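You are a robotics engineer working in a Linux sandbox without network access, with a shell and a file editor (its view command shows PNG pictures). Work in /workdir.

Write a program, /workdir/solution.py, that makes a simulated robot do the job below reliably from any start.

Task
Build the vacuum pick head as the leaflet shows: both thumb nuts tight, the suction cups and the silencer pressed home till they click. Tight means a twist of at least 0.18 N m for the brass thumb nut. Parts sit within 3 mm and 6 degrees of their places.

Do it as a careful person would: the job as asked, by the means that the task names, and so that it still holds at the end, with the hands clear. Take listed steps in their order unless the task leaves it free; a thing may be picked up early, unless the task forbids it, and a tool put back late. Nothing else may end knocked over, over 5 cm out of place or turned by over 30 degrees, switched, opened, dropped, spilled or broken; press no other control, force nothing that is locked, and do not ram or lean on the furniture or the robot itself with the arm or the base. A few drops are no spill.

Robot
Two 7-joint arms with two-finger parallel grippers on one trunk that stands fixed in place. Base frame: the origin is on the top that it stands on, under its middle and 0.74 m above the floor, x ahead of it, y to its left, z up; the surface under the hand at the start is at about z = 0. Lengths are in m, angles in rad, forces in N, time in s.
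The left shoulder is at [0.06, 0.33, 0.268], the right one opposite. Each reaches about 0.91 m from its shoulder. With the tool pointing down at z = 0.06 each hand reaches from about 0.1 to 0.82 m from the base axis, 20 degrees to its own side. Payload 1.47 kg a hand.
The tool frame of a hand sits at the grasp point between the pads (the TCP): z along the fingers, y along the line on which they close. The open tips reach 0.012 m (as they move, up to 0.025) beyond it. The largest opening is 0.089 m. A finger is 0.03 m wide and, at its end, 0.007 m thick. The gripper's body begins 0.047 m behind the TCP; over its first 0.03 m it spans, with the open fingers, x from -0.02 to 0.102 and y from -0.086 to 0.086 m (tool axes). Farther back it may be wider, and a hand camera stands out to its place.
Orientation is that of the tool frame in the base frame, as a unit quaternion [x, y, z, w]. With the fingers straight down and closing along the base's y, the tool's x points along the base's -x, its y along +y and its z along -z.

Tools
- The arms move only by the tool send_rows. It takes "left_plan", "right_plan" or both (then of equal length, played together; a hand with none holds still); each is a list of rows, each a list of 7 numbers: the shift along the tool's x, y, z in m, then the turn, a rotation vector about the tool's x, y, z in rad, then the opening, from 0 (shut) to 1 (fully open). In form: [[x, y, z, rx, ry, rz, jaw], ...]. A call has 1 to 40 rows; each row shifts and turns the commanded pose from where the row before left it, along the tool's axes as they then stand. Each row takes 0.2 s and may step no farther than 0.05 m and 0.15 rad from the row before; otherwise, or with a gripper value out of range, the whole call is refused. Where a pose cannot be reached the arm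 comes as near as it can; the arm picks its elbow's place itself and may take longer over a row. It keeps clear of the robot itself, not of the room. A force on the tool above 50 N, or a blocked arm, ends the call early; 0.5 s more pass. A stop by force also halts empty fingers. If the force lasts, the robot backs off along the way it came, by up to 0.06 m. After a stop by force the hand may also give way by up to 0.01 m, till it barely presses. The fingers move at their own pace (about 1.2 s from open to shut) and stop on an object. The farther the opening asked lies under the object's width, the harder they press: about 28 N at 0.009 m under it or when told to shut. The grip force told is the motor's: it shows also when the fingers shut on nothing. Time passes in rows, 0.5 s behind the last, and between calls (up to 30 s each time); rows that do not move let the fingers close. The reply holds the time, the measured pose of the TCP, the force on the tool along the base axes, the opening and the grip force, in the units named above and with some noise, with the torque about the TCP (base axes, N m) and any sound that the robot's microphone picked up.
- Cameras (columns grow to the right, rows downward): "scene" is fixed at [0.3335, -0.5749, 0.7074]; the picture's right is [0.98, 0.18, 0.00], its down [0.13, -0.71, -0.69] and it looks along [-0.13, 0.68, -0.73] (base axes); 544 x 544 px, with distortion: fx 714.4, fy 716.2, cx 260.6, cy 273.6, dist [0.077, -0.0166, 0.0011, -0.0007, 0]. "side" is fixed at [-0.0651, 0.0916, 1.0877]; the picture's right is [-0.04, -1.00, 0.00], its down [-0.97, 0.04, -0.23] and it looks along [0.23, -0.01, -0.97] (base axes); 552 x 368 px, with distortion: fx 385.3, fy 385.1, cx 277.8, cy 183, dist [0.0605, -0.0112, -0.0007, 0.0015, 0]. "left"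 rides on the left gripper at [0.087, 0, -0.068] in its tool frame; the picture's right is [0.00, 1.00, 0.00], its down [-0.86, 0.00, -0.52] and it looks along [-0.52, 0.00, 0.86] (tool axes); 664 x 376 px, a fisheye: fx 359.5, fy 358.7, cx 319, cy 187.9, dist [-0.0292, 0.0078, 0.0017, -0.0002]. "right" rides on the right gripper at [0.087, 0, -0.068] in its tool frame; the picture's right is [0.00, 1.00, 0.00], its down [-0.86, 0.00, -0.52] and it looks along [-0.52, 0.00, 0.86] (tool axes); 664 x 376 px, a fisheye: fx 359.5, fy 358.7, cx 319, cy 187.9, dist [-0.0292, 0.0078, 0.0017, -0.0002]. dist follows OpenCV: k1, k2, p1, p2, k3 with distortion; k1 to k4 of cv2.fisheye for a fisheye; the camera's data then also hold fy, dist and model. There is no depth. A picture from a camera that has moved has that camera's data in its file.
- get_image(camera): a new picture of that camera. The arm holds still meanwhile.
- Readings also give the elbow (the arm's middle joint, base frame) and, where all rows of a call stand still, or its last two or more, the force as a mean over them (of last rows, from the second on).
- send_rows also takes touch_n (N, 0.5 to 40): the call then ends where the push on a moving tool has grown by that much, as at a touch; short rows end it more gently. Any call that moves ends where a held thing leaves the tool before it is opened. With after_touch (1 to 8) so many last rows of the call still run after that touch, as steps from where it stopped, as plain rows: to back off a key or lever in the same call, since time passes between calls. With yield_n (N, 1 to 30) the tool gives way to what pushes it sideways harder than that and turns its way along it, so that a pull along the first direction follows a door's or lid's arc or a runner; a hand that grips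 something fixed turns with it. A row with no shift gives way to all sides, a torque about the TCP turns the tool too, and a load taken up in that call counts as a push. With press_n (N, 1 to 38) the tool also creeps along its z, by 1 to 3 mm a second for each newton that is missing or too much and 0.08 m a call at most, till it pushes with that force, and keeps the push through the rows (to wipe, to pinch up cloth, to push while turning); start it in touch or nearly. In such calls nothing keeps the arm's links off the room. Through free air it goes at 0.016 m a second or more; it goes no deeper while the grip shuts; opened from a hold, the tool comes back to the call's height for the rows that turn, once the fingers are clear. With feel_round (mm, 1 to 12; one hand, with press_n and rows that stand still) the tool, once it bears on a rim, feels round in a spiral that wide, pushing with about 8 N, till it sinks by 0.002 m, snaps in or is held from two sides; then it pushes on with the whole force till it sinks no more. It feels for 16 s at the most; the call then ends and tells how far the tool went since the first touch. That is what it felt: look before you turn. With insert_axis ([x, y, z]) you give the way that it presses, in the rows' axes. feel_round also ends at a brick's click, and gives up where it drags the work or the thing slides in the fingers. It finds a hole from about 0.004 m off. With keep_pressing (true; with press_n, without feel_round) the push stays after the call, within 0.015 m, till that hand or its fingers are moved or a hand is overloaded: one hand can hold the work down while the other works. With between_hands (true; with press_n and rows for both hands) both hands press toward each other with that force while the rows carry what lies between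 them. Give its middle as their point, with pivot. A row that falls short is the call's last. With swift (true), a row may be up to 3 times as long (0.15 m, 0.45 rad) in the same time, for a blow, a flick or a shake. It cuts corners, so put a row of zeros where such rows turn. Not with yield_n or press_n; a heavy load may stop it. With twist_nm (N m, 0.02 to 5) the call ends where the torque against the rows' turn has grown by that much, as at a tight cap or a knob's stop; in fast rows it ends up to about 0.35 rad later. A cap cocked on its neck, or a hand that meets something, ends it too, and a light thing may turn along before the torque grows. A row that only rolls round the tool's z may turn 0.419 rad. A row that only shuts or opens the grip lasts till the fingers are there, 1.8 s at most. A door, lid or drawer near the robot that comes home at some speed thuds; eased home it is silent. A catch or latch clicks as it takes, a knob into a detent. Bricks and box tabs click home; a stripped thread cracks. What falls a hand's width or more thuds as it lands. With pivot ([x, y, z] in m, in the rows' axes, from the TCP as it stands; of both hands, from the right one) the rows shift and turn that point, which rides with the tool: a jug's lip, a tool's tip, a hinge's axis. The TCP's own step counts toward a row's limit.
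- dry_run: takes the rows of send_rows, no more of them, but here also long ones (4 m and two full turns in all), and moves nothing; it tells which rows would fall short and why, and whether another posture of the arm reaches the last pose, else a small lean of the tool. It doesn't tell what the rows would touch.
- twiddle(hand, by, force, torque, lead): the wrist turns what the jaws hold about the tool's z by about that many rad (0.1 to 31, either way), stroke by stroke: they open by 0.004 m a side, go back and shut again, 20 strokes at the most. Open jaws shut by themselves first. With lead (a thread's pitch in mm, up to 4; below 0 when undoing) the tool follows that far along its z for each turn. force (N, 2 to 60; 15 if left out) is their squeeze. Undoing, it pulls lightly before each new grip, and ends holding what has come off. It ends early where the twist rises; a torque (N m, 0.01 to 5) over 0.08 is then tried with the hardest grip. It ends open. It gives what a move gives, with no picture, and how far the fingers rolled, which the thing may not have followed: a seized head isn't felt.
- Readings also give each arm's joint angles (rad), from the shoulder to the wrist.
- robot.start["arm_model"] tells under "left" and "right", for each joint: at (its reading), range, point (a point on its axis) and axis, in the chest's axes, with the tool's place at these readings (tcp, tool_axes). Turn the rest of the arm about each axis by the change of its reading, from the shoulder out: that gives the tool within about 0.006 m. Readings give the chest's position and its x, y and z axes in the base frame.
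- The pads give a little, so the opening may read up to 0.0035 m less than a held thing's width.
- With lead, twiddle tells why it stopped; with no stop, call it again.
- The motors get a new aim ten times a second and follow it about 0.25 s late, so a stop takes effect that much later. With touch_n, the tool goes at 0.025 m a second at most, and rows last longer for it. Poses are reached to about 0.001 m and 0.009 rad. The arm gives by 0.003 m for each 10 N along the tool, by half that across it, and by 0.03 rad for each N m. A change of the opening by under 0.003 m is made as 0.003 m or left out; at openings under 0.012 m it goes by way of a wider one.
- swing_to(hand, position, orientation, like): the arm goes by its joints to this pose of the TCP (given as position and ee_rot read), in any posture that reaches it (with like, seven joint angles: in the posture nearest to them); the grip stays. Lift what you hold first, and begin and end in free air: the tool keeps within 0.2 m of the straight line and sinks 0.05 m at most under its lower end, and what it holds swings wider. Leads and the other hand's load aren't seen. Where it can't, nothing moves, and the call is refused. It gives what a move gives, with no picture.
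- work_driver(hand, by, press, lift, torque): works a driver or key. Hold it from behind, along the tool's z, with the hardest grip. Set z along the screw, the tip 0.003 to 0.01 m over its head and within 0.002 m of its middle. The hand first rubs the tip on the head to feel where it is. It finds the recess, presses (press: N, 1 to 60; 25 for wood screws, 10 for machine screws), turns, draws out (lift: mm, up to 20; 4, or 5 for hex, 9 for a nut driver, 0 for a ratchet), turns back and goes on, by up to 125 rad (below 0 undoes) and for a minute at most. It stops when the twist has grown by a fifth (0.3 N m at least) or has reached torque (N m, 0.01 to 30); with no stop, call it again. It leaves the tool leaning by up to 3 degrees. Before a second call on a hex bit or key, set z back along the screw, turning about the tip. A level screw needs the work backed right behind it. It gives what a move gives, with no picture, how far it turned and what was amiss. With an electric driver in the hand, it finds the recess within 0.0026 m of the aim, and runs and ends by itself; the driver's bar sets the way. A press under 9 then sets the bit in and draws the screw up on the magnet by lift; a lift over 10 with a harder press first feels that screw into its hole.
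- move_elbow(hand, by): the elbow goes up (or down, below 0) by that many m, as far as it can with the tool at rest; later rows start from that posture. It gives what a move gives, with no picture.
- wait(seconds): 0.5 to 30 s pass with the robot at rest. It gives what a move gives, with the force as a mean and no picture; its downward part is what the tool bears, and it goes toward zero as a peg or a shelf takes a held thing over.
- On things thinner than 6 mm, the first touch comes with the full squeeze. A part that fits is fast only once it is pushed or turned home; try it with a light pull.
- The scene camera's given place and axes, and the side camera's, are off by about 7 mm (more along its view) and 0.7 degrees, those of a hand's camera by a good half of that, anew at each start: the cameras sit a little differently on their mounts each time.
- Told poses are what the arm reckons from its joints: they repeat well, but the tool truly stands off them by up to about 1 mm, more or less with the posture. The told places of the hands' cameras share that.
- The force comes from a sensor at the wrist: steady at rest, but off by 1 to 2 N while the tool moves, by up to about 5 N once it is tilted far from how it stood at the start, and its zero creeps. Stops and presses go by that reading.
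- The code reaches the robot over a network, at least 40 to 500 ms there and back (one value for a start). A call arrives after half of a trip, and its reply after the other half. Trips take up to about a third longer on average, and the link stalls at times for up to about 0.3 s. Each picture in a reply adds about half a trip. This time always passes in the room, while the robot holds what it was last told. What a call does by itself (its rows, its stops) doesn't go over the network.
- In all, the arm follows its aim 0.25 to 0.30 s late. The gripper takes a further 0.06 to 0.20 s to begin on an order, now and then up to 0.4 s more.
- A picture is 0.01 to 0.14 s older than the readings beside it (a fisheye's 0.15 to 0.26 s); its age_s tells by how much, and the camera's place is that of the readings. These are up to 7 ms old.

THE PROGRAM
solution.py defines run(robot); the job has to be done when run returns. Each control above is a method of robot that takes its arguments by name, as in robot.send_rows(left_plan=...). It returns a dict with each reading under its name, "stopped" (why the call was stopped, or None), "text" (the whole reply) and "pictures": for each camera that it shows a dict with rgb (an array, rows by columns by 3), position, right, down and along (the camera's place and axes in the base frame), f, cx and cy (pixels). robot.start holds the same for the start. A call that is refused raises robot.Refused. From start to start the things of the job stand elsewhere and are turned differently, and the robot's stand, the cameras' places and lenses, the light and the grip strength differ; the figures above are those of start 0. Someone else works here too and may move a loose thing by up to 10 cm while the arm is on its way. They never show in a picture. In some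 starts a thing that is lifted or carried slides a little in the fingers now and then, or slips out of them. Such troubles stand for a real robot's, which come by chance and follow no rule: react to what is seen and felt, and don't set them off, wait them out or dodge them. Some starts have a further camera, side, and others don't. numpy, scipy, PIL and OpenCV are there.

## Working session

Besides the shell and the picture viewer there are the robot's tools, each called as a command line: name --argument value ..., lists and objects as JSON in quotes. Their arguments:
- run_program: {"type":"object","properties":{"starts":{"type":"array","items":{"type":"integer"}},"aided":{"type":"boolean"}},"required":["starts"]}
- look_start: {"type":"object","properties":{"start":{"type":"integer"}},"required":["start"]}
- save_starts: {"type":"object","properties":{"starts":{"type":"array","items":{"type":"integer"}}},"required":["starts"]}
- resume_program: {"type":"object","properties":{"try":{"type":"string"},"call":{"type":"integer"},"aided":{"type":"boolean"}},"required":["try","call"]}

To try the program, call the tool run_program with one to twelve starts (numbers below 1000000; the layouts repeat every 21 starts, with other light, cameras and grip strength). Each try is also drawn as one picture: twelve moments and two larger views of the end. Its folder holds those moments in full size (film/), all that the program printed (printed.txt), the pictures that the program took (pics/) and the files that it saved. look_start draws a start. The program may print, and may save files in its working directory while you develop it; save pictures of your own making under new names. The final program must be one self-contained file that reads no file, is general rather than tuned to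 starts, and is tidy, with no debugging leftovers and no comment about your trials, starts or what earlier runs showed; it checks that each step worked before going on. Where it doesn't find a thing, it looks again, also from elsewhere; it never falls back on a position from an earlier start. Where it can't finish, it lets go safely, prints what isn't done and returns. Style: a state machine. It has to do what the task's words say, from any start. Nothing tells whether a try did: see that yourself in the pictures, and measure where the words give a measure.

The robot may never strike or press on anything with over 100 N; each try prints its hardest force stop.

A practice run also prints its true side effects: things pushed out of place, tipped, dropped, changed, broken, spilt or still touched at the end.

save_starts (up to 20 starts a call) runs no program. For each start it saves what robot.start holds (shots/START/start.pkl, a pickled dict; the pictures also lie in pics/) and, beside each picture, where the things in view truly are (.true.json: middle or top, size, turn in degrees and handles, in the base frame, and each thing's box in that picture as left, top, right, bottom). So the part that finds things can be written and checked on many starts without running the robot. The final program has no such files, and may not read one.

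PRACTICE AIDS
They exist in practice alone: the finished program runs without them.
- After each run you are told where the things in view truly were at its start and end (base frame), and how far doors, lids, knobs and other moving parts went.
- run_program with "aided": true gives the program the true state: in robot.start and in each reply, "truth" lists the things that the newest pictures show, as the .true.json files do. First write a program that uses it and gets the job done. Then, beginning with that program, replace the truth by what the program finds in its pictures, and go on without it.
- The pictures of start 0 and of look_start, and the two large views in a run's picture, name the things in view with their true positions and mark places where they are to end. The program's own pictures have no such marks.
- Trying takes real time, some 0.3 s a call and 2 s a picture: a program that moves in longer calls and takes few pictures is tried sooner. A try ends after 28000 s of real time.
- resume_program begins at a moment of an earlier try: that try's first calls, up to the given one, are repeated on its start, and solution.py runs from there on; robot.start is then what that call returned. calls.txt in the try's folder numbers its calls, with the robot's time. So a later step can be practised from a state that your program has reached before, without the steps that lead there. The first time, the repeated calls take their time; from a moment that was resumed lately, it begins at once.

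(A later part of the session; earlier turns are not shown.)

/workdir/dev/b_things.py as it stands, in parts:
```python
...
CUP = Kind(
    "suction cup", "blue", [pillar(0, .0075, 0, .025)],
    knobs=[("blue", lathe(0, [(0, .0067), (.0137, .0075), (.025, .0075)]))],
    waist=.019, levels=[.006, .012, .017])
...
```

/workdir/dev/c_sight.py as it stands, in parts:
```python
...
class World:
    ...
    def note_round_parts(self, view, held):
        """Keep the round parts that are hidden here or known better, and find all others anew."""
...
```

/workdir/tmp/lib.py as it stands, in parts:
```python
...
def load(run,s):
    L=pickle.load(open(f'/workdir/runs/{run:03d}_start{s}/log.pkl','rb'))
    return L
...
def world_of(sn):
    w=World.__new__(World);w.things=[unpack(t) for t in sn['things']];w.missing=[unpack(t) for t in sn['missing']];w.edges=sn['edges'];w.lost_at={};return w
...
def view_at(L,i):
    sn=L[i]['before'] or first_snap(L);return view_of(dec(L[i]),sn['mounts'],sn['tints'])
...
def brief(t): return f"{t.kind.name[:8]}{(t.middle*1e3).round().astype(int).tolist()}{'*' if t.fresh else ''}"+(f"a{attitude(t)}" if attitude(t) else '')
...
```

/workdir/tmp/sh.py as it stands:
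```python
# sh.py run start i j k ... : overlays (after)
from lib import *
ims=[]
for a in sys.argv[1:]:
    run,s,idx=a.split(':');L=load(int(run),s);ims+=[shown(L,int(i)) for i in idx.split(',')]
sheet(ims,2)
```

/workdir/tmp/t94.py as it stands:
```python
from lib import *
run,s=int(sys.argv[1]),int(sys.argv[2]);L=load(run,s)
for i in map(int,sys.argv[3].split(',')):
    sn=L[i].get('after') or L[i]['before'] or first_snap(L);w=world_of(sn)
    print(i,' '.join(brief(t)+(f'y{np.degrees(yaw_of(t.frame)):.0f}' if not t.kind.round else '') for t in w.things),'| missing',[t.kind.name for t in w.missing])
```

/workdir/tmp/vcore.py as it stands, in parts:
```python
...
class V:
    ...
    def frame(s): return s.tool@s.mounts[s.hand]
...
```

```bash
cd /workdir && cat dev/d_plan.py
```

```text
# ------------------------------------------------------------ planning ways

FIXED_BEADS = np.vstack([POST_BEADS, base_beads("left"), base_beads("right")])
COLUMNS = [Thing(COLUMN, flat(*base_of(hand))) for hand in HANDS] + [Thing(POST, np.eye(4))]
NO_LOAD = np.zeros((0, 4))
ROOMY, HIGH = 0.02, 0.33


def parked(hand):
    return around_base(hand, 0.38, rad(-130), 0.4)


def arm_beads(hand, joints):
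    """Spheres that cover an arm and its hand."""
    tool, links = arm_at(hand, joints)
    return np.vstack([links, place_beads(tool, BODY_BEADS), place_beads(tool, finger_beads(WIDEST / 2))])


class Space:
    """What one arm has to keep clear of: the table, some things and the rest of the robot."""

    def __init__(self, hand, things, other_joints):
        self.hand, self.solids = hand, Solids.of(things + COLUMNS)
        robot = np.vstack([FIXED_BEADS, arm_beads(OTHER[hand], other_joints) + [0, 0, 0, 0.012]])
        self.tree, self.radii = cKDTree(robot[:, :3]), np.r_[robot[:, 3], 0]

    def room(self, points, enough):
        """Distance of points from the things and from the rest of the robot."""
        far, index = self.tree.query(points, 2, distance_upper_bound=enough + 0.05)
        return np.minimum(self.solids.distance(points, enough), np.min(far - self.radii[index], axis=-1))

    def gap(self, joints, opening, load=NO_LOAD, low=False):
        """The room to spare for each set of joint angles; with low, the fingers may be at the table."""
        tools, links = arm_at(self.hand, joints)
        groups = [(place_beads(tools, np.vstack([finger_beads(opening), load])), 0.001, 0.004),
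                  (place_beads(tools, BODY_BEADS), 0.007, 0.015), (links[:, BEAD_LINK > 2], 0.022, 0.022)]
        gaps = [np.full(len(tools), ROOMY)]
        for spheres, from_things, from_robot in groups:
            centres, radii = spheres[..., :3], spheres[..., 3]
            enough = radii.max() + from_things + ROOMY
            gaps.append(np.min(self.solids.distance(centres, enough) - radii, axis=1) - from_things)
            far, index = self.tree.query(centres, 2, distance_upper_bound=enough + 0.05)
            gaps.append(np.min(np.min(far - self.radii[index], axis=2) - radii, axis=1) - from_robot)
            if not low or spheres is not groups[0][0]:
                gaps.append(np.min(centres[..., 2] - radii, axis=1) - from_things)
        ends = groups[0][0][:, ::4] + [0, 0, 0, 0.013]
        front = np.concatenate([ends, groups[1][0], links[:, BEAD_LINK == 6]], axis=1)[:, :, None]
        back = links[:, None, np.isin(BEAD_LINK, (1, 2))]
        apart = np.linalg.norm(front[..., :3] - back[..., :3], axis=-1) - front[..., 3] - back[..., 3]
        return np.min(gaps + [apart.min(axis=(1, 2)) - 0.015], axis=0)

    def free(self, start, end, opening, load, margin):
        """Whether a swing keeps its distance; near its ends it need be no roomier than they are."""
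        count = int(np.abs(end - start).max() / 0.06) + 3
        way = np.linspace(start, end, count)
        gaps = self.gap(way, opening, load)
        steps = np.linalg.norm(np.diff(arm_at(self.hand, way)[0][:, :3, 3], axis=0), axis=1)
        gone = np.r_[0, np.cumsum(steps)]
        needed = np.minimum(gaps[0] + 0.1 * gone, max(gaps[-1], 0) + 0.1 * (gone[-1] - gone))
        return np.all(gaps >= np.minimum(needed, margin) - 0.002)

    def route(self, start, goal, opening, load=NO_LOAD):
        """The quickest chain of swings from joint angles to a tool pose, as joint angles; a load is kept low."""
        stops = []
        for tool in (arm_at(self.hand, start)[0], goal):
            outward = np.r_[tool[:2, 3] - base_of(self.hand), 0]
            inward = unit(outward) * np.clip(np.linalg.norm(outward), 0.3, 0.45) - outward
            stops += [shifted(tool, pull * inward + max(rise, 0) * UP)
                      for pull, rise in ((0, 0.07), (1, 0.07), (0, HIGH - tool[2, 3]), (1, HIGH - tool[2, 3]))]
        for heading in rad([-100, -50, 0, 45, 85]):
            stops += [around_base(self.hand, 0.33, heading, HIGH)]
            stops += [around_base(self.hand, radius, heading, 0.15) @ about(2, turn)
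                      for radius, turn in ((0.33, 0), (0.22, np.pi / 2), (0.22, -np.pi / 2)) if len(load)]
        joints, room = posture(self.hand, np.array([goal] + stops))
        nodes = np.vstack([joints[0], start, joints[1:][room[1:] > 0]])
        falls = 10 * bool(len(load)) * np.maximum(arm_at(self.hand, nodes)[0][:, 2, 3] - 0.15, 0)
        for margin in (ROOMY, 0.01, 0.003):
            queue, done = [(0.0, 0.0, [1])], set()
            while queue:
                _, spent, chain = heapq.heappop(queue)
                last = chain[-1]
                if last in done or (done and not self.free(nodes[chain[-2]], nodes[last], opening, load, margin)):
                    continue
                if last == 0:
                    return [piece for a, b in zip(chain, chain[1:]) for piece in self.pieces(nodes[a], nodes[b])]
                done.add(last)
                for n in set(range(len(nodes))) - done:
                    cost = spent + 1 + falls[n] + np.abs(nodes[n] - nodes[last]).max()
                    heapq.heappush(queue, (cost + np.abs(nodes[n] - nodes[0]).max() + (n > 0), cost, chain + [n]))
        raise Trouble("there is no free way for the arm")

    def pieces(self, start, end):
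        """A swing, halved till each piece stays near its straight line."""
        points = arm_at(self.hand, np.linspace(start, end, 13))[0][:, :3, 3]
        bulge = np.linalg.norm(points - np.linspace(points[0], points[-1], 13), axis=1).max()
        if bulge < 0.16 and points[:, 2].min() > min(points[0, 2], points[-1, 2]) - 0.035:
            return [end]
        return self.pieces(start, (start + end) / 2) + self.pieces((start + end) / 2, end)


# --------------------------------------------------------- planning errands

YAWS = rad(np.arange(0, 360, 15))
HALF_TURNS = about(2, [0, np.pi])
LEANS = rad([0, 15, -15, 30, -30, 45, 60])
RISE, BACK = 0.045, 0.04  # the hand hovers so far above its work, and so far back along the fingers
APART = 0.1               # a hand draws so far back from the other one before it swings
LIFT = 0.02               # a part leaves and meets the table straight up and down over this height
SKIM = 0.004              # and is drawn out from under something at this one
NEAR = 0.03               # parts nearer to each other than this may hinder the fingers
PLAY = 0.016              # the open fingers stand so much wider than a part
PLAYS = ((0, PLAY), (0.6, 0.007))  # or less, at a cost
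SHIFTS = {FILTER: [0.028, 0.052], GASKET: [0.028, 0.055, 0.095], PLATE: [0.012]}  # of grasps from the middle
STEEP = rad(24)           # a flat part that leans more would roll up between the fingers
SKEW = rad(20)            # by so much the pads can square up a lying part as they shut
NUT_TIP = 7 / 6           # quarter turns from upright at which an overturned nut drops onto its rim
SPOTS = np.dstack(np.mgrid[-0.1:0.62:0.02, -0.84:0.85:0.02, 0:1][:, :, :, 0]).reshape(-1, 3)


def withdrawn(tool, rise=RISE, back=BACK):
    return shifted(tool @ lifted(-back), rise * UP)


def alike(one, other):
    """Whether two tool poses are so near that what was seen from one holds for the other."""
    change = inverse(one) @ other
    return np.linalg.norm(change[:3, 3]) < 0.03 and np.linalg.norm(turn_of(change)) < 0.4


def lowest_corner(tool, width):
    """Height of the lowest corner of fingers that are shut on a width."""
    x, y, z, height = np.moveaxis(tool[..., 2, :], -1, 0)
    return height + tip(width) * z - HALF_FINGER * abs(x) - (width / 2 + 0.007) * abs(y)


def above(tool, width, level):
    """A tool pose, raised if need be till fingers that are shut on a width are above a level."""
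    return shifted(tool, np.maximum(level - lowest_corner(tool, width), 0)[..., None] * UP)


def grasp(kind, lean, x, level):
    """The tool's pose over a stance, with the fingers' lowest corner at x and at a level."""
    return tool_at((x, 0, level), 0, lean) @ pose((np.copysign(HALF_FINGER, lean), 0, -tip(kind.width)))


def tipping_grasp(kind):
    """The grasp on a lying part with which its far end can be stood on the table."""
    return grasp(kind, rad(60), kind.top / 2 - 0.0165, 0.001)


def centred_grasp(kind, lean, shift, level, waist):
    rise, slope = max(waist - level, 0.002), np.tan(abs(lean)) + 1e-9
    ahead = min(rise / slope, 2 * HALF_FINGER / np.cos(lean) - rise * slope)
    return grasp(kind, lean, shift - np.copysign(1, lean) * (ahead - rise * slope) / 2, level)


def upright_grasp(kind):
    return centred_grasp(kind, 0.0, 0.0, max(kind.levels[0], 0.0), kind.waist)


def shared_grasp(kind, lean=0.0):
    """A grasp on a flat part that leaves room for the other hand beside it."""
    return centred_grasp(kind, lean, -0.026 if lean > 0 else 0.026, kind.levels[0] - 0.003, kind.waist)


def grasps(thing):
    """The ways to take a thing, the best first: a cost, an opening and the tool's pose over its stance."""
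    if fallen(thing) and (thing.kind is FILTER or not aslant(thing, STEEP + rad(10))):
        width = thing.kind.top if thing.kind is FILTER else thing.kind.width
        return [(toll + 2 * abs(lean), width + play, shared_grasp(thing.kind, lean))
                for lean in LEANS[:5] for toll, play in PLAYS]
    if aslant(thing, STEEP):
        return []
    kind, quarters = thing.kind, attitude(thing) * thing.kind.round
    levels, waist = [(kind.levels, kind.waist), ([0.001, 0.0055], kind.width / 2), (kind.levels[:1], kind.waist)][quarters]
    shifts = [0] + [side * shift for shift in SHIFTS.get(kind, []) for side in (1, -1)]
    ways = [(15 * abs(shift), 0.0, shift, kind.width) for shift in shifts]
    if quarters == 1:  # a part that has rolled to an awkward place is taken off centre, askew or by its ends
        turns = {0.0: kind.width, SKEW: kind.width + 0.005, -SKEW: kind.width + 0.005, np.pi / 2: kind.top}
        ways += [(1 + 3 * abs(turn) + 100 * abs(shift), turn, shift, width)
                 for turn, width in turns.items() for shift in (0, 0.009, -0.009) if turn or shift]
    out = [(cost + 2 * abs(lean) + 0.4 * n, width, about(2, turn) @ centred_grasp(kind, lean, shift, level, waist))
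           for cost, turn, shift, width in ways for lean in LEANS for n, level in enumerate(levels)]
    if kind.round and quarters != 1:  # or short of its middle, if it stands close to something
        out += [(1.5 + 2 * abs(lean), kind.width, centred_grasp(kind, lean, -0.005 * np.sign(lean), levels[0], waist))
                for lean in LEANS[1:]]
    if quarters == 1 or (quarters and kind is not NUT):
        out.append((0.0, kind.width, resting(kind, quarters) @ inverse(resting(kind, 1)) @ tipping_grasp(kind)))
    return sorted(((cost + toll, width + play, tool) for cost, width, tool in out
                   for toll, play in PLAYS), key=lambda way: way[0])


def spins_of(kind):
    return about(2, YAWS) if kind.round else HALF_TURNS


def frames_at(points, yaws):
    return shifted(np.tile(about(2, yaws), (len(points), 1, 1)), np.repeat(points, len(yaws), axis=0))


def apart(thing, other):
    spheres = place_beads(other.frame, other.beads())
    return np.min(Solids.of([thing]).distance(spheres[:, :3]) - spheres[:, 3])


def escape(thing):
    """The shift that brings a thing out from under the bulge of an arm's base."""
    spheres = place_beads(thing.frame, thing.beads())
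    away = spheres[:, :2] - base_of("left" if thing.middle[1] > 0 else "right")
    lacking = COLUMN.width / 2 + 0.012 + spheres[:, 3] - np.linalg.norm(away, axis=1)
    return np.r_[unit(away[np.argmax(lacking)]) * max(lacking.max(), 0), 0]


def spread(frames, costs, count, step):
    """The indices of the cheapest frames that differ from each other."""
    costs, out = np.array(costs, float), []
    while len(out) < count and np.isfinite(costs).any():
        out.append(np.argmin(costs))
        unlike = (frames - frames[out[-1]])[:, :2] * [0.1, 0, 0, 1]
        costs[np.linalg.norm(unlike, axis=(1, 2)) < step] = np.inf
    return out


@dataclass
class Errand:
    """One part to be taken by one hand to its seat or, with no seat, to a free spot."""
    hand: str
    thing: Thing
    opening: float
    pick: np.ndarray            # the tool's pose as it grips
    hold: np.ndarray            # the part's frame in the tool's; None if it is dragged under the shut fingers
    target: np.ndarray = None   # the part's frame where it is left
    seat: Seat = None
    cost: float = 0.0

    @property
    def place(self):
        return self.target @ inverse(self.hold)

    @property
    def width(self):
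        """The part's size between the pads."""
        return self.thing.kind.top if abs(self.hold[1, 2]) > 0.9 else self.thing.kind.width


class Planner:
    """Chooses errands and places to look from, by what is known of the table."""

    def __init__(self, world, arm):
        self.world, self.arm = world, arm
        self.failures = []  # hands and tool poses that have let it down
        self.tried = []     # spots on which parts have been left on the way to the present seat
        self.daring = 0.0   # by how much the safety margins may be cut where nothing else will do
        self.bed = None     # the manifold's frame, once that has been found fit for the work

    def space(self, hand, things, other_tool=None):
        """The room for a hand while the other one is parked, or at a tool pose."""
        walls = [Thing(WALL, flat(easel.middle[0] + np.copysign(0.135, easel.middle[0]), 0))
                 for easel in self.world.of_kind(EASEL)]
        other_tool = parked(OTHER[hand]) if other_tool is None else other_tool
        return Space(hand, things + walls, posture(OTHER[hand], other_tool)[0])

    def toll(self, space, way, opening, load=NO_LOAD):
        """What it costs to bring the hand to each of some poses, the first stack of a way; inf if it can't."""
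        tools = way[0]
        costs, snug = np.zeros(len(tools)), np.zeros(len(tools))
        for stage in way:
            live = np.flatnonzero(np.isfinite(costs))
            joints, room = posture(space.hand, stage[live])
            costs[live[room <= 0]] = np.inf
            live, joints, room = live[room > 0], joints[room > 0], room[room > 0]
            if not len(live):
                return costs
            gap = space.gap(joints, opening, load, low=True)
            snug[live] = np.max([snug[live], 1.5 - 375 * gap, 0.3 - 20 * gap, 1 - 8 * room], axis=0)
            costs[live[gap < -self.daring]] = np.inf
        if space.hand == self.arm.hand:
            costs[live] += 0.2 * np.minimum(np.abs(joints - self.arm.joints).max(axis=1) ** 0.5 * 2, 4)
        else:
            costs += 1.5
        unlike = np.array([(tools - failed)[:, :3] for hand, failed in self.failures if hand == space.hand])
        if len(unlike):
            grudge = np.maximum(1 - np.linalg.norm(unlike * [.07, 0, .07, 1], axis=(2, 3)) / 0.06, 0).sum(axis=0)
< truncated lines 286-373 >
...ames_at(SPOTS[worth > 0], yaws), np.repeat(worth[worth > 0], len(yaws))
        room = self.clearance(kind, frames, others + [Thing(MANIFOLD, bed)] * (kind is not MANIFOLD))
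        if shunned:
            room *= self.clearance(kind, frames, [shunned]) > NEAR + 0.005
        costs = (np.where(room > 0.006, 40 * np.maximum(0.04 - room, 0), np.inf) - np.log(worth)
                 + 2 * np.linalg.norm(frames[:, :3, 3] - thing.middle, axis=1))
        costs += sum(2 * (np.linalg.norm(frames[:, :2, 3] - spot[:2], axis=1) < 0.04) for spot in self.tried)
        chosen = spread(frames, costs, 7, 0.07)
        frames, costs = (frames[chosen, None] @ spins).reshape(-1, 4, 4), np.repeat(costs[chosen], len(spins))

        def onward(over):
            return np.array([self.work_toll(self.space(taker, others), frames @ over, kind, kind.width + PLAY)
                             for taker in HANDS])

        taking = onward(upright_grasp(kind)) - np.log([[wanted[taker]] for taker in HANDS])
        upright = costs + np.repeat(taking.reshape(2, -1, len(spins)).min(axis=(0, 2)), len(spins))
        if aslant(thing) or fallen(thing):
            return frames @ inverse(stance(thing)) @ thing.frame, upright
        if not attitude(thing):
            return frames, upright
        lying = upright + 4 + onward(HALF_TURNS[1] @ tipping_grasp(kind)).min(axis=0)
        tips = (0, NUT_TIP if kind is NUT and attitude(thing) == 2 else 1, 2)
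        return (np.vstack([frames @ resting(kind, quarters) for quarters in tips[:attitude(thing) + 1]]),
                np.concatenate([upright, lying, upright + 14][:attitude(thing) + 1]))

    def put_aside(self, thing, bed, shunned=None):
        """An errand that takes a part to a free spot, or else makes room round it; None if there is none."""
        for part in self.riders(thing) or [thing] + self.neighbours(thing):
            shun = shunned if part is thing else thing
            errand = not self.riders(part) and self.errand(part, lambda hand: self.free_targets(part, hand, bed, shun))
            if errand:
                return errand
        return None

    def shift_any(self, things, bed, shunned=None):
        """An errand that puts one of some things aside or, as a last resort, drags it; None if there is none."""
        lifts = (self.put_aside(thing, bed, shunned) for thing in things)
        drags = (self.dragging(part) for thing in things for part in self.riders(thing) + [thing])
        return next(filter(None, itertools.chain(lifts, drags)), None)

    def dragging(self, thing):
        """An errand that drags a part toward free room under the shut fingers, or None."""
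        others, ways = self.world.without(thing), circle(0, 0.05, 0, 16)
        level = np.tile(flat(*thing.middle[:2], yaw_of(thing.frame)), (len(ways), 1, 1))
        rooms = sum(self.clearance(thing.kind, shifted(level, share * ways), others) for share in (0.2, 0.5, 1))
        spheres = place_beads(thing.frame, thing.beads())
        tools, errands = [], []
        for share in [0] if thing.kind.round else [0, 0.8, -0.8]:
            point = thing.middle + share * thing.kind.half_length * thing.frame[:3, 0]
            near = spheres[np.linalg.norm(spheres[:, :2] - point[:2], axis=1) < 0.03]
            point[2] = np.max(near[:, 2] + near[:, 3])
            tools += [above(tool_at(point, YAWS + yaw_of(thing.frame), lean) @ lifted(-tip(0)), 0.0, point[2])
                      for lean in LEANS]
        tools = np.vstack(tools)
        for n, hand in itertools.product(np.argsort(-rooms)[:3], HANDS):
            stages = [tools, shifted(tools, ways[n]), withdrawn(tools, RISE, 0), withdrawn(tools)]
            costs = self.toll(self.space(hand, others), stages, 0.0) + 2 * lean_of(tools) - 40 * rooms[n]
            costs += 20 * np.linalg.norm(tools[:, :3, 3] - thing.middle, axis=1)
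            costs += 4 * np.abs(tools[:, :3, 1] @ stance(thing)[:3, 0])
            errands.append(Errand(hand, thing, 0.03, tools[np.argmin(costs)], None, shifted(thing.frame, ways[n]),
                                  cost=costs.min()))
        return min((errand for errand in errands if errand.cost < np.inf), key=lambda errand: errand.cost, default=None)

    def neighbours(self, thing):
        """The parts so near to a thing that they may be in the way of the fingers, the nearest first."""
        near = [other for other in self.world.loose(thing) if apart(thing, other) < NEAR]
        return sorted(near, key=lambda other: apart(thing, other))

    def riders(self, thing):
        """The parts that lie on a thing, or in its way out."""
        drawn = replace(thing, frame=shifted(thing.frame, escape(thing)))
        return [other for other in self.world.loose(thing)
                if (other.middle[2] > thing.middle[2] + 0.004 and apart(thing, other) < 0.002)
                or apart(drawn, other) < min(apart(thing, other), 0) - 0.002]

    def beds(self, manifold, seats):
        """Frames in which the manifold could be worked on, the best first; its present one may be among them."""
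        loose = self.world.loose(manifold)
        fixed = self.world.without(manifold, *loose)
        frames = frames_at(SPOTS[np.max([self.ease(hand, SPOTS) for hand in HANDS], axis=0) > 0], YAWS)
        room = self.clearance(MANIFOLD, frames, fixed)
        frames, room = np.vstack([manifold.frame[None], frames[room > 0.008]]), np.r_[1, room[room > 0.008]]
        eases = {x: np.array([self.ease(hand, carry(frames, (x, 0, 0))) for hand in HANDS])
                 for x in {0.0} | {seat.x for seat in seats}}

        def handling(thing, x):
            radii = np.linalg.norm(thing.middle[:2] - [base_of(hand) for hand in HANDS], axis=1)
            handed_over = 4.0 * (abs(radii - 0.46) > 0.28)[:, None]
            return np.min(np.where(eases[x] > 0, 1.5 * (1 - eases[x]), np.inf) + handed_over, axis=0)

        costs = 4 + handling(manifold, 0.0) + 2 * np.linalg.norm(frames[:, :3, 3] - manifold.middle, axis=1)
        costs += 60 * np.maximum(0.035 - room, 0)
        for thing in loose:
            spheres = place_beads(thing.frame, thing.beads())[::3 if thing.kind is GASKET else 1]
            local = np.abs((spheres[:, :3] - frames[:, None, :3, 3]) @ frames[:, :3, :2]) - [.137, .024]
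            room = np.min(np.linalg.norm(np.maximum(local, 0), axis=-1) - spheres[:, 3], axis=1)
            costs += np.where(room < 0.012, 4.5, 50 * np.maximum(0.035 - room, 0))
        costs[0] = 0
        for seat in seats:
            parts = self.world.of_kind(seat.kind) or [manifold]
            costs += handling(parts[SEATS.index(seat) % len(parts)], seat.x)
        return (frames[n] for n in spread(frames, costs, 16, 0.05) if self.workable(frames[n], seats, fixed))

    def workable(self, frame, seats, things):
        """Whether some hand can put a part on each of these seats of a manifold in this frame."""
        for seat in seats:
            built = Thing(MANIFOLD, frame, fitted={done: done.place for done in SEATS[:SEATS.index(seat)]})
            tools, opening = frame @ seat.place @ spins_of(seat.kind) @ upright_grasp(seat.kind), seat.kind.width + PLAY
            if all(np.isinf(self.work_toll(self.space(hand, things + [built]), tools, seat.kind, opening, seat).min())
                   for hand in HANDS):
                return False
        return True

    def next_errand(self, manifold, seats):
        """What to do next toward filling some seats; None if nothing can be done."""
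        if self.bed is None or np.abs(self.bed - manifold.frame).max() > 0.03:
            return self.bedding(manifold, seats)
        errand = self.toward(seats[0], manifold)
        self.bed = self.bed if errand else None
        return errand

    def bedding(self, manifold, seats):
        """The next errand toward a good place for the manifold or, if it lies in one, toward the first seat."""
        beds = []
        for frame in self.beds(manifold, seats):
            if np.array_equal(frame, manifold.frame):
                self.bed = frame
                return self.toward(seats[0], manifold)
            beds.append(frame)
            in_way = [thing for thing in self.world.loose(manifold) if apart(Thing(MANIFOLD, frame), thing) < 0.012]
            in_way += self.riders(manifold)
            errand = (self.put_aside(in_way[0], frame) if in_way
                      else self.errand(manifold, lambda hand: (frame[None], 0.0)))
            if errand:
                return errand
        return self.shift_any([manifold], beds[0]) if beds else None

    def toward(self, seat, manifold):
        """The next errand toward filling a seat, or toward finishing the part that is on it."""
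        def to_seat(part):
            return self.errand(part, lambda hand: (manifold.frame @ seat.place @ spins_of(seat.kind), 0.0), seat)

        parts = sorted(self.world.of_kind(seat.kind), key=lambda part: distance(part.frame, self.arm.tool))
        errands = []
        if seat in manifold.fitted:
            place, parts = manifold.fitted.pop(seat), []
            errands = [to_seat(Thing(seat.kind, manifold.frame @ place, fresh=manifold.fresh))]
            manifold.fitted[seat] = place
        in_way = self.riders(manifold)
        for part in [] if in_way else parts:
            if not (attitude(part) or aslant(part) or self.riders(part)):
                errands.append(to_seat(part))
                if errands[-1] and errands[-1].hand == self.arm.hand and errands[-1].cost < 4:
                    break
        if any(errands):
            return min(filter(None, errands), key=lambda errand: errand.cost)
        if not in_way and not self.workable(manifold.frame, [seat], self.world.without(manifold)):
            in_way, parts = self.neighbours(manifold), []
        return self.shift_any(in_way or parts, manifold.frame, manifold)

    def renewed(self, errand, manifold):
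        """An errand whose part is in the hand, with its target checked or chosen anew."""
        errand, seat, options = replace(errand, cost=0.0), errand.seat, []
        if seat and manifold and not self.riders(manifold):
            options = [self.deliver(errand, manifold.frame @ seat.place @ spins_of(seat.kind), 0.0, seat)]
        elif not seat and errand.target is not None:
            spot = stance(Thing(errand.thing.kind, errand.target))
            if self.clearance(errand.thing.kind, spot, self.world.things) > 0.003:
                options = [self.deliver(errand, errand.target[None], 0.0)]
        if not options or np.isinf(options[0].cost):
            bed = manifold.frame if manifold else errand.thing.frame
            options = [self.deliver(errand, *self.free_targets(errand.thing, errand.hand, bed))]
        if np.isinf(options[0].cost):
            raise Trouble(f"there is no place to leave the {errand.thing.kind.name}")
        return options[0]

    def meeting(self, errand):
        """The poses of the hand that holds a fallen part and of the other one, which takes it the right way up."""
        kind, giver, taker = errand.thing.kind, errand.hand, OTHER[errand.hand]
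        points = np.mgrid[0.1:0.5:0.07, -0.1:0.11:0.1, 0.16:0.3:0.06].reshape(3, -1).T
        frames = (frames_at(points, YAWS[::3])[:, None] @ about(0, YAWS[::3])).reshape(-1, 4, 4)
        gives = frames @ inverse(errand.hold)
        takes = frames @ HALF_TURNS[int(inverse(errand.hold)[0, 3] > 0)] @ shared_grasp(kind)
        load = place_beads(errand.hold, errand.thing.beads())
        costs = 10 * frames[:, 2, 3] + sum(
            self.toll(self.space(hand, self.world.things), [tools, withdrawn(tools, 0, APART)], WIDEST, beads)
            for hand, tools, beads in ((giver, gives, load), (taker, takes, NO_LOAD)))
        for n in np.argsort(costs)[:min(np.isfinite(costs).sum(), 40)]:
            if all(np.isfinite(self.toll(self.space(hand, [], other), [withdrawn(tool, 0, APART)[None]], WIDEST))
                   for hand, tool, other in ((giver, gives[n], takes[n]), (taker, takes[n], gives[n]))):
                return gives[n], takes[n]
        raise Trouble(f"there is no room to hand the {kind.name} over")

    def lookout(self, errand):
        """The pose from which to look at a target: to one side of it if the part would hide it."""
        hover = withdrawn(errand.place)
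        if errand.thing.kind.round:
            return hover
        tools = hover @ pose([(0, 0.076, 0), (0, -0.076, 0), (0, 0, 0)])
        load = place_beads(errand.hold, errand.thing.beads())
        space = self.space(errand.hand, self.world.things)
        bare, padded = (self.toll(space, [tools], errand.width, load + [0, 0, 0, pad]) for pad in (0, 0.012))
        return tools[np.argmin(np.minimum(bare + 6, padded) + [0, 0, 5 + 5 * bool(errand.seat)])]

    def vantage(self, point, distance):
        """A hand and a tool pose from which its camera has a clear view of a point; None if there is none."""
        tools = np.vstack([tool_at(point, YAWS, lean) @ lifted(-distance) for lean in rad([0, 20, -20, 40])])
        eyes, costs = carry(tools, MOUNT[:3, 3]), []
        for hand in HANDS:
            space = self.space(hand, self.world.things)
            hidden = space.room(np.linspace(eyes, 0.8 * point + 0.2 * eyes, 8), 0.02).min(axis=0) < 0.005
            costs.append(self.toll(space, [tools], WIDEST) + np.where(hidden, np.inf, 2 * lean_of(tools)))
        hand, best = np.unravel_index(np.argmin(costs), np.shape(costs))
        return (HANDS[hand], tools[best]) if np.isfinite(costs[hand][best]) else None

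    def leads(self, kind):
        """Points at which a missing kind may be found, each with the distance to look from."""
        world = self.world
        centre = world.lost_at.get(kind, self.arm.tool[:3, 3])
        room = self.space(self.arm.hand, world.of_kind(EASEL)).room(SPOTS, 0.02)
        points = SPOTS[np.minimum(world.inland(SPOTS), room) > 0.01]
        points = points[np.argsort(np.linalg.norm(points - centre, axis=1))][::3] + 0.01 * UP
        suspects = [thing for thing in world.loose() if kind.round and thing.kind.round and thing.seen_from > 0.3]
        suspects.sort(key=lambda thing: (thing.kind.colour != kind.colour, -thing.seen_from))
        return ([(centre, 0.2)] * (kind in world.lost_at) + [(thing.middle, 0.11) for thing in suspects]
                + [(point, far) for far in (0.26, 0.15) for point in points])

    def stroke(self, arm, opening):
        """The wrist's angles between which the hand can roll where it stands."""
        angles = np.arange(-2.8, 2.81, 0.1)
        joints = np.c_[np.tile(arm.joints[:6], (len(angles), 1)), SIDE[arm.hand] * angles]
        blocked = angles[self.space(arm.hand, self.world.things).gap(joints, opening) < 0.001]
        return (min(arm.wrist, max(blocked[blocked < arm.wrist], default=-2.9) + 0.1),
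                max(arm.wrist, min(blocked[blocked > arm.wrist], default=2.9) - 0.1))
```

```bash
cd /workdir && sed -n 282,376p dev/d_plan.py; cat tmp/tr.py; cat dev/z_log.py
```

```text
            costs += 1.5
        unlike = np.array([(tools - failed)[:, :3] for hand, failed in self.failures if hand == space.hand])
        if len(unlike):
            grudge = np.maximum(1 - np.linalg.norm(unlike * [.07, 0, .07, 1], axis=(2, 3)) / 0.06, 0).sum(axis=0)
            nearby = np.sum(np.linalg.norm(unlike[..., 3], axis=2) < 0.04, axis=0)
            costs += np.where(grudge < 1.7, 3.0 * grudge + 0.5 * nearby, np.inf)
        overhang = -self.world.inland(place_beads(tools, BODY_BEADS)).min(axis=1)
        return costs + snug + 20 * np.maximum(overhang, 0)

    def work_toll(self, space, tools, kind, opening, seat=None, slide=0.0):
        """The same for poses in which the fingers take or leave a part, on a seat or elsewhere."""
        costs, live = np.full(len(tools), np.inf), lowest_corner(tools, kind.width) > -0.002
        if seat:
            tools = above(tools, kind.width, MANIFOLD.top + 0.002)
            live &= lean_of(tools) < (0.06 if kind is NUT else 0.6)
        if live.any():
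            tools, rise = tools[live], RISE if seat else LIFT
            way = [withdrawn(tools, 0, back) for back in (0, BACK / 2, BACK)]
            way += [tools @ about(2, turn) for turn in (0.7, -0.7) if seat and kind is NUT]
            way += [shifted(tools, slide + rise * UP), withdrawn(tools)]
            costs[live] = self.toll(space, way, opening, finger_beads(kind.width))
        return costs

    def picks(self, thing, hand, opening, over):
        """Errands that take a thing in one grasp: the best, or one for each hold that comes of it."""
        lying, spins = attitude(thing) == 1, spins_of(thing.kind)
        turns, skew = spins if thing.kind.round else np.eye(4), np.arctan2(-over[0, 1], over[1, 1])
        if lying:
            spins, turns = HALF_TURNS, about(2, skew * (abs(skew) < 2 * SKEW))
        floor = 0.0003 if thing in self.world.things else MANIFOLD.top + 0.002
        tools = above(stance(thing) @ spins @ over, thing.kind.width, floor)
        holds = inverse(tools) @ stance(thing) @ turns @ inverse(stance(thing)) @ thing.frame
        if (Solids([(thing.kind, holds[0])]).distance(BODY_BEADS[:, :3]) - BODY_BEADS[:, 3]).min() < 0.004:
            return []
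        space, slide = self.space(hand, self.world.without(thing)), escape(thing)
        costs = self.work_toll(space, tools, thing.kind, opening, slide=slide)
        live = np.isfinite(costs)
        if live.any() and min(apart(column, thing) for column in COLUMNS) < 0.05:
            laden = self.toll(space, [withdrawn(shifted(tools[live], slide))], thing.kind.width,
                              place_beads(holds[0], thing.beads()))
            costs[live] = np.maximum(costs[live], laden)
        return [Errand(hand, thing, opening, tools[n], holds[n], cost=costs[n])
                for n in np.argsort(costs)[:2 if spins is HALF_TURNS else 1] if np.isfinite(costs[n])]

    def deliver(self, errand, targets, costs, seat=None):
        """An errand completed by the cheapest of some targets; its cost is inf if its hold allows none."""
        if not len(targets):
            return replace(errand, cost=np.inf)
        space, kind = self.space(errand.hand, self.world.without(errand.thing)), errand.thing.kind
        if not (seat or kind.round):  # fingers that reach below a flat part let it go a little above the table
            drops = np.clip(-lowest_corner(targets @ inverse(errand.hold), kind.width) - 0.001, 0, 0.007)
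            targets, costs = shifted(targets, drops[:, None] * UP), costs + 200 * drops
        costs = costs + self.work_toll(space, targets @ inverse(errand.hold), kind, errand.opening, seat)
        return replace(errand, target=targets[np.argmin(costs)], seat=seat, cost=errand.cost + costs.min())

    def errand(self, thing, offer, seat=None):
        """The cheapest errand that brings a thing to a target that is on offer for its hand, or None."""
        best, limit, offer = None, np.inf, functools.cache(offer)
        for cost, opening, over in grasps(thing):
            if seat and abs(over[0, 3]) > 0.045:
                continue
            for hand in sorted(HANDS, key=lambda hand: hand != self.arm.hand):
                least = cost + (0.5 if hand == self.arm.hand else 3.0)
                for pick in self.picks(thing, hand, opening, over) if least < limit else []:
                    if cost + pick.cost + np.min(offer(hand)[1], initial=np.inf) < limit:
                        errand = self.deliver(replace(pick, cost=cost + pick.cost), *offer(hand), seat)
                        if errand.cost < limit:
                            best, limit = errand, errand.cost
        return best

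    def ease(self, hand, points):
        """How freely an upright hand works at some points of the table, from 0 (not at all) to 1."""
        space = self.space(hand, self.world.of_kind(EASEL))
        radius = np.linalg.norm(points[..., :2] - base_of(hand), axis=-1)
        room = np.minimum(*(space.room(points * [1, 1, 0] + z * UP, 0.13) for z in (0.12, 0.22)))
        return np.clip(np.min([(radius - .21) / .06, (.71 - radius) / .1, (room - .05) / .08], axis=0), 0, 1)

    def clearance(self, kind, frames, things):
        """The free room round a kind in each of some frames on the table."""
        half = kind.half_length - kind.width / 2
        points = carry(frames, np.vstack([beads((-half, 0, z), (half, 0, z), 0, 0.035)[:, :3] for z in (0.008, 0.04)]))
        room = np.minimum(self.space(HANDS[0], things).room(points, 0.08), self.world.inland(points) - 0.02)
        return room.min(axis=-1) - kind.width / 2

    def free_targets(self, thing, hand, bed, shunned=None):
        """Frames with costs where a hand may leave a part, handy for its seat on a manifold in the frame bed."""
        kind, others, spins = thing.kind, self.world.without(thing), spins_of(thing.kind)
        place = carry(bed, (next((seat.x for seat in SEATS if seat.kind is kind), 0), 0, 0))
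        wanted = {taker: self.ease(taker, place) + 0.001 for taker in HANDS}
        worth = self.ease(hand, SPOTS) * np.max([self.ease(taker, SPOTS) * wanted[taker] for taker in HANDS], axis=0)
        yaws = YAWS[:1 if kind.round else 12]
        frames, worth = frames_at(SPOTS[worth > 0], yaws), np.repeat(worth[worth > 0], len(yaws))
        room = self.clearance(kind, frames, others + [Thing(MANIFOLD, bed)] * (kind is not MANIFOLD))
        if shunned:
            room *= self.clearance(kind, frames, [shunned]) > NEAR + 0.005
import sys,re,glob
# tr.py run start from to : compact trace
d=glob.glob(f'/workdir/runs/{int(sys.argv[1]):03d}_start{sys.argv[2]}')[0]
a,b=(float(sys.argv[3]),float(sys.argv[4])) if len(sys.argv)>4 else (0,1e9)
mode=sys.argv[5] if len(sys.argv)>5 else ''
for l in open(d+'/trace.txt'):
    try:t=float(l.split()[0])
    except: print(l.rstrip());continue
    if not a<=t<=b: continue
    l=re.sub(r' +',' ',l.strip())
    l=re.sub(r'stopped in row (\d+) \(\w+ hand\): the force on the tool changed.*?(\{|$)',r'TOUCH\1 \2',l)
    l=re.sub(r'stopped in row (\d+) \(\w+ hand\): the torque grew.*?(\{|$)',r'TWIST\1 \2',l)
    l=l.replace('send_rows','rows').replace('0.0','.0').replace(', ',',').replace("'",'')
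    if 'j' not in mode: l=re.sub(r'\[[-\d.]+(,[-\d.]+){6}\]','',l)
    if 't' not in mode: l=re.sub(r'(\[[-\d.]+,[-\d.]+,[-\d.]+\]) \[[-\d.]+,[-\d.]+,([-\d.]+)\]',r'\1 \2',l)
    if 'e' in mode and not('errand' in l or 'TROUBLE' in l): continue
    if 's' in mode and ('swing' in l or re.match(r'[\d.]+ [A-Z_]+$',l)): continue
    print(l)


# ---- development logging (not part of the final program)
import pickle, time, traceback, base64
RESUME=''
def run(robot):
    log=[]; last={}; tr=open('trace.txt','w',buffering=1); cpu=[time.process_time()]
    def say(*a): print(f"{last.get('clock',0):7.1f}",*a,file=tr)
    def f3(v): return '['+' '.join(f'{x:.4f}' for x in v)+']'
    class R:
        Refused=robot.Refused; start=robot.start
        def __getattr__(s,n):
            def f(**k):
                r=getattr(robot,n)(**k)
                if 'left_position' in r: last.update({a:v for a,v in r.items() if a not in('pictures','truth','text')})
                h=k.get('hand') or k.get('camera') or ('left' if 'left_plan' in k else 'right')
                if n=='get_image':
                    p=dict(r['pictures'][h]); p['png']=cv2.imencode('.png',p.pop('rgb'))[1]
                    log.append(dict(cam=h,pic=p,read=dict(last),truth=r.get('truth'),before=snap())); say('  picture',len(log)-1)
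                elif n=='dry_run':
                    if 'every row is in reach' not in r['text']: say('  dry_run',r['text'][:300].replace('\n',' '))
                elif n!='wait':
                    o={a:b for a,b in k.items() if a in('touch_n','press_n','feel_round','twist_nm')}
                    ex={a:b for a,b in r.items() if not a.startswith(('left','right','chest','stop')) and a not in('text','truth','pictures','clock','head pan, tilt')}
                    say('  ',n,h[0],len(k.get(h+'_plan',[])),o or '',f3(r[h+'_position']),r[h+'_force'],r[h+'_wrist_torque'],r[h+'_opening'],np.round(r[h+'_joint angles'],1).tolist(),(r['stopped'] or '')[:110],ex or '')
                    if n=='swing_to' and np.abs(np.array(r[h+'_joint angles'])-k['like']).max()>.2: say('  POSTURE OFF',np.round(k['like'],1))
                return r
            return f
    job=Job(R())
    def pack(t): return dict(kind=t.kind.name,frame=t.frame.copy(),seen_from=t.seen_from,fresh=t.fresh,fitted={SEATS.index(s):z.copy() for s,z in t.fitted.items()})
    def snap():
        w=job.world; e=job.errand
        if not w: return None
        return dict(things=[pack(t) for t in w.things],missing=[pack(t) for t in w.missing],edges=w.edges,held=pack(e.thing) if job.holding else None,hold=e.hold.copy() if job.holding else None,todo=len(job.todo),mounts={h:a.mount for h,a in job.arms.items()},tints={h:a.tint for h,a in job.arms.items()})
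    look=job.look
    def look2():
        look(); log[-1]['after']=snap()
    job.look=look2
    for st in State:
        if st is State.END: continue
        def wrap_state(fn,name):
            def g():
                say(name); t=time.process_time()
                if name=='RELEASE' and job.errand.seat: say('  off',job.errand.seat.name,np.round(1e3*(inverse(job.errand.place)@job.arm.tool)[:3,3],1).tolist())
                try: nxt=fn()
                except Exception as x:
                    say('TROUBLE',name,x); print(f"[{last.get('clock',0):.0f} p{len(log)-1}]",end=' ')
                    if not isinstance(x,(Trouble,robot.Refused)):
                        traceback.print_exc(file=tr); fr=traceback.extract_tb(x.__traceback__)[-1]; print('BUG',fr.name,fr.lineno,end=' '); job.troubles+=5
                    raise
                finally: cpu.append(time.process_time()-t)
                e=job.errand
                if name=='CHOOSE' and nxt in(State.APPROACH,State.GRASP,State.DRAG): say('  errand',e.hand,e.thing.kind.name,'att',attitude(e.thing),'->',e.seat.name if e.seat else 'aside' if e.hold is not None else 'DRAG',f'cost {e.cost:.1f} open {e.opening:.3f} lean {np.degrees(np.arcsin(e.pick[2,0])):.0f}',f3(e.pick[:3,3]),f3(e.target[:3,3]),f'cpu {cpu[-1]:.1f}')
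                return nxt
            return g
        setattr(job,st.name.lower(),wrap_state(getattr(job,st.name.lower()),st.name))
    if RESUME:
        sn=pickle.loads(base64.b64decode(RESUME));K={k.name:k for k in (*FLAT_KINDS,*PARTS)}
        def unpack(t): return Thing(K[t['kind']],t['frame'].copy(),t['seen_from'],t['fresh'],{SEATS[i]:lifted(z,SEATS[i].x) if np.ndim(z)==0 else z for i,z in t['fitted'].items()})
        def survey():
            w=job.world=World.__new__(World);w.things=[unpack(t) for t in sn['things']];w.missing=[unpack(t) for t in sn['missing']];w.edges=sn['edges'];w.lost_at={}
            job.todo=SEATS[len(SEATS)-sn['todo']:len(SEATS)-sn['todo']+sn['n']];job.arm=job.arms[sn['hand']];job.planner=Planner(w,job.arm)
            for h,a in job.arms.items(): a.mount,a.tint=sn['mounts'][h],sn['tints'][h]
            job.arm.send([np.zeros(6)]);job.arm.swing(job.arm.joints,job.arm.tool);job.look();exec(sn['code'],globals(),dict(job=job,say=say));return State.CHOOSE
        job.survey=survey
    try: job.run()
    except Exception: traceback.print_exc(limit=-4,file=tr); print(traceback.format_exc(limit=-3))
    print(f"clock {last.get('clock')} pictures {len(log)} cpu {sum(cpu[1:]):.0f}")
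    pickle.dump(log,open('log.pkl','wb'))
```

```bash
cd /workdir/tmp && export OMP_NUM_THREADS=1 && python tr.py 044 205 1000 1130 x 2>/dev/null | grep -v swing | cut -c1-150 | head -90
```

```text
1004.0 picture 81
1004.0 CHOOSE
1004.0 errand right suction cup att 0 -> suction cup 4 clicked home cost 1.4 open .031 lean 0 [0.2109 -0.7171 .0361] [0.3187 0.1588 .0399] cpu 0.4
1004.0 GRASP
1008.1 rows r 6 [0.2104 -0.7170 .0564] [-0.6,-0.2,.0] .01 .0313 
1010.4 rows r 6 {touch_n: 4} [0.2110 -0.7174 .0367] [.0,-0.2,0.1] .03 .0313 
1012.4 rows r 1 [0.2110 -0.7173 .0364] [.0,-0.5,.0] .02 .0145 
1014.2 rows r 4 [0.2111 -0.7165 0.1217] [-0.2,-0.3,-0.3] .02 .0145 
1014.2 CARRY
1023.6 picture 82
1023.6 CARRY
1028.2 picture 83
1028.2 SET_DOWN
1032.8 rows r 4 [0.2400 0.2005 .0571] [-0.3,-0.5,-0.2] .02 .0145 
1035.5 rows r 8 {touch_n: 3} [0.2402 0.2008 .0362] [.0,-0.7,0.9] .02 .0145  TOUCH8 
1035.5 RELEASE
1037.1 rows r 1 [0.2402 0.2008 .0362] [.0,-0.3,-0.1] .02 .0313 
1039.0 rows r 4 [0.2400 0.1996 0.1213] [-0.4,-0.6,-0.2] .01 .0313 
1040.4 picture 84
1040.4 CHOOSE
1040.4 errand right suction cup att 0 -> suction cup 4 clicked home cost 2.2 open .031 lean -15 [0.2389 0.1960 .0441] [0.3187 0.1584 .0398] cpu 0.6
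1040.4 GRASP
1044.7 rows r 6 [0.2402 0.2002 .0639] [0.1,-0.2,0.5] .02 .0313 
1046.7 rows r 5 {touch_n: 4} [0.2383 0.1960 .0447] [-0.3,-0.3,0.3] .03 .0313 
1048.5 rows r 1 [0.2383 0.1959 .0444] [-0.2,-0.2,0.1] .03 .0145 
1050.3 rows r 4 [0.2415 0.2048 0.1274] [-0.3,-0.4,-0.3] .03 .0145 
1050.3 CARRY
1053.7 picture 85
1053.7 INSERT
1057.1 rows r 5 [0.3197 0.1537 0.1006] [-0.1,-0.2,.0] .04 .0148 
1059.5 rows r 9 {touch_n: 3} [0.3201 0.1540 .0917] [0.1,-0.7,0.7] .04 .0148  TOUCH7 
1061.0 rows r 2 [0.3202 0.1541 .0914] [-0.3,-2.2,3.8] .04 .0148 
1062.2 rows r 1 [0.3203 0.1536 .0881] [0.9,-2.2,1.1] .03 .0148 
1063.6 rows r 2 [0.3202 0.1536 .0861] [1.0,-1.2,1.1] .03 .0148 
1065.1 rows r 2 [0.3203 0.1536 .0856] [-0.4,-2.4,4.4] .04 .0148 
1066.3 rows r 1 [0.3203 0.1536 .0855] [-0.5,-2.7,7.2] .05 .0148 
1067.7 rows r 2 [0.3201 0.1534 .0856] [0.7,0.1,2.2] .04 .0148 
1068.9 rows r 1 [0.3200 0.1531 .0856] [0.6,0.2,2.7] .04 .0148 
1070.2 rows r 1 [0.3200 0.1531 .0856] [0.5,0.1,0.9] .04 .0148 
1070.2 PRESS
1071.7 rows r 2 [0.3203 0.1536 .0855] [-0.8,-2.3,5.9] .04 .0148 
1073.1 rows r 2 [0.3204 0.1536 .0854] [-1.9,-4.7,12.7] .06 .0148 
1074.6 rows r 2 [0.3205 0.1535 .0843] [-3.1,-7.5,18.6] .07 .0148  {heard: snap}
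1076.1 rows r 2 [0.3204 0.1533 .0843] [-0.8,-2.9,9.9] .04 .0148 
1077.5 rows r 2 [0.3204 0.1532 .0843] [0.9,0.1,4.3] .03 .0148 
1078.7 rows r 1 [0.3203 0.1532 .0843] [1.9,2.6,0.3] .02 .0148 
1078.7 RELEASE
1078.7 off suction cup 4 clicked home [-0.3,0.4,1.7]
1080.5 rows r 1 [0.3192 0.1515 .0831] [.0,-0.4,0.1] .02 .0308 
1082.3 rows r 4 [0.3164 0.1610 0.1669] [-0.4,-0.5,-0.5] .04 .0308 
1083.9 picture 86
1083.9 CHOOSE
1083.9 errand right suction cup att 2 -> aside cost 15.0 open .031 lean -0 [0.2402 0.2172 .0301] [0.2400 0.2200 .0250] cpu 6.5
1083.9 APPROACH
1094.6 picture 87
1094.6 CHOOSE
1094.6 errand right suction cup att 2 -> aside cost 14.6 open .031 lean -0 [0.2402 0.2177 .0301] [0.2400 0.2200 .0250] cpu 6.7
1094.6 GRASP
1104.5 rows r 4 [0.2405 0.2186 .0505] [-0.4,-0.2,.0] .02 .0308 
1106.6 rows r 5 {touch_n: 4} [0.2402 0.2178 .0301] [-0.1,-0.3,0.2] .01 .0308 
1108.4 rows r 1 [0.2402 0.2179 .0303] [-0.1,-0.3,0.2] .01 .0145 
1110.2 rows r 4 [0.2397 0.2178 0.1146] [-0.3,-0.6,-0.3] .03 .0145 
1110.2 CARRY
1113.0 picture 88
1113.0 SET_DOWN
1116.2 rows r 4 [0.2402 0.2209 .0508] [-0.2,-0.5,.0] .02 .0145 
1119.1 rows r 8 {touch_n: 3} [0.2399 0.2205 .0302] [-0.5,-0.5,0.5] .02 .0145  TOUCH8 
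1119.1 RELEASE
1120.7 rows r 1 [0.2400 0.2205 .0301] [-0.4,-0.4,.0] .02 .0313 
1122.5 rows r 4 [0.2397 0.2198 0.1146] [-0.5,-0.5,-0.3] .01 .0313 
1124.0 picture 89
1124.0 CHOOSE
1124.0 errand right suction cup att 2 -> aside cost 14.9 open .031 lean -0 [0.2399 0.2202 .0301] [0.2400 0.1800 .0250] cpu 6.3
1124.0 GRASP
```

```bash
cd /workdir/tmp && export OMP_NUM_THREADS=1 && python sh.py 44:205:80,81,82,84 && python t94.py 44 205 79,80,81,82,83,84,85,86 | sed 's/[a-z ]*\[[^]]*\]\*\?y-\?[0-9]* //g'
```

```text
79suction [230, -716, 12]a2 silencer[58, -497, 19]| missing []
80silencer[58, -497, 19]suction [229, -716, 12]*a2 suction [211, -717, 13]* | missing []
81silencer[58, -497, 19]suction [211, -717, 12]* | missing []
82silencer[58, -497, 19]suction [324, 118, 43]*a1 | missing []
83silencer[58, -497, 19]suction [245, 163, 8]*a1 | missing []
84silencer[58, -497, 19]suction [240, 217, 12]*a2 suction [240, 201, 12]* | missing []
85silencer[58, -497, 19]suction [240, 217, 12]a2| missing []
86silencer[58, -497, 19]suction [240, 217, 12]a2| missing []
```

View /workdir/tmp/m.png

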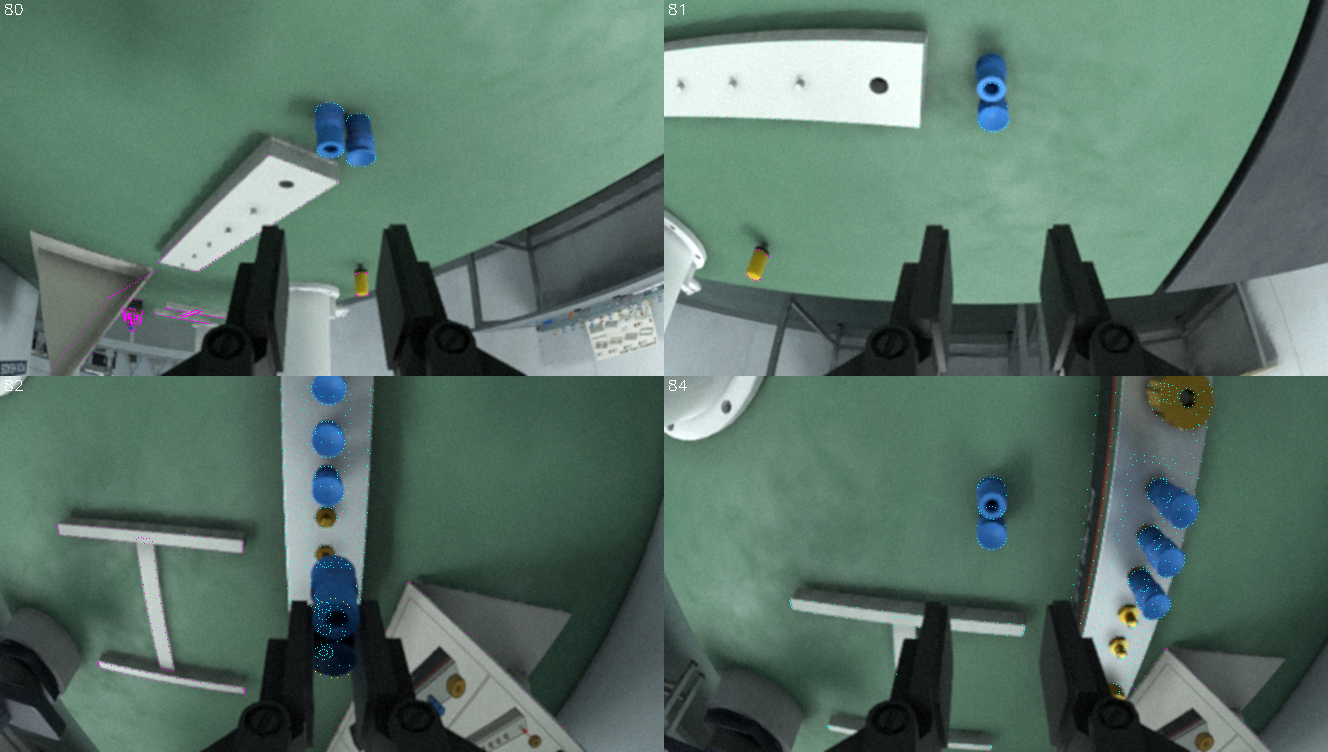

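```bash
cd /workdir/tmp && export OMP_NUM_THREADS=1 && cat > t104.py <<'EOF'
from lib import *
import lib
L=load(44,205);i=81;v=view_at(L,i);w=world_of(L[i]['before'])
rg=lib.round_guesses
def rg2(view,kind,spot,*a):
    r=rg(view,kind,spot,*a)
    if kind is CUP: print('spot',spot,[(round(s,1),t and brief(t),round(c,2),round(b,2)) for s,t,c,b in r])
    return r
lib.round_guesses=rg2
f0=lib.fit
def f2(s,fr,*a,**k):
    r=f0(s,fr,*a,**k)
    if s[0][1][0][0] is CUP: print('   fit',np.round(1e3*r.frame[:3,3]),round(r.quality,2))
    return r
lib.fit=f2
w.note_round_parts(v,[])
print([brief(t) for t in w.things if t.kind.round])
EOF
python t104.py
```

```text
spot [326.  70.] [(np.float64(1164.0), 'suction [212, -717, 12]', np.float64(0.92), np.float64(0.04)), (np.float64(1300.1), 'suction [220, -716, 8]a1', np.float64(0.93), np.float64(0.03))]
   fit [ 211. -717.   -0.] 0.47
   fit [ 208. -716.    8.] 0.23
['silencer[58, -497, 19]', 'suction [211, -717, 12]*']
```

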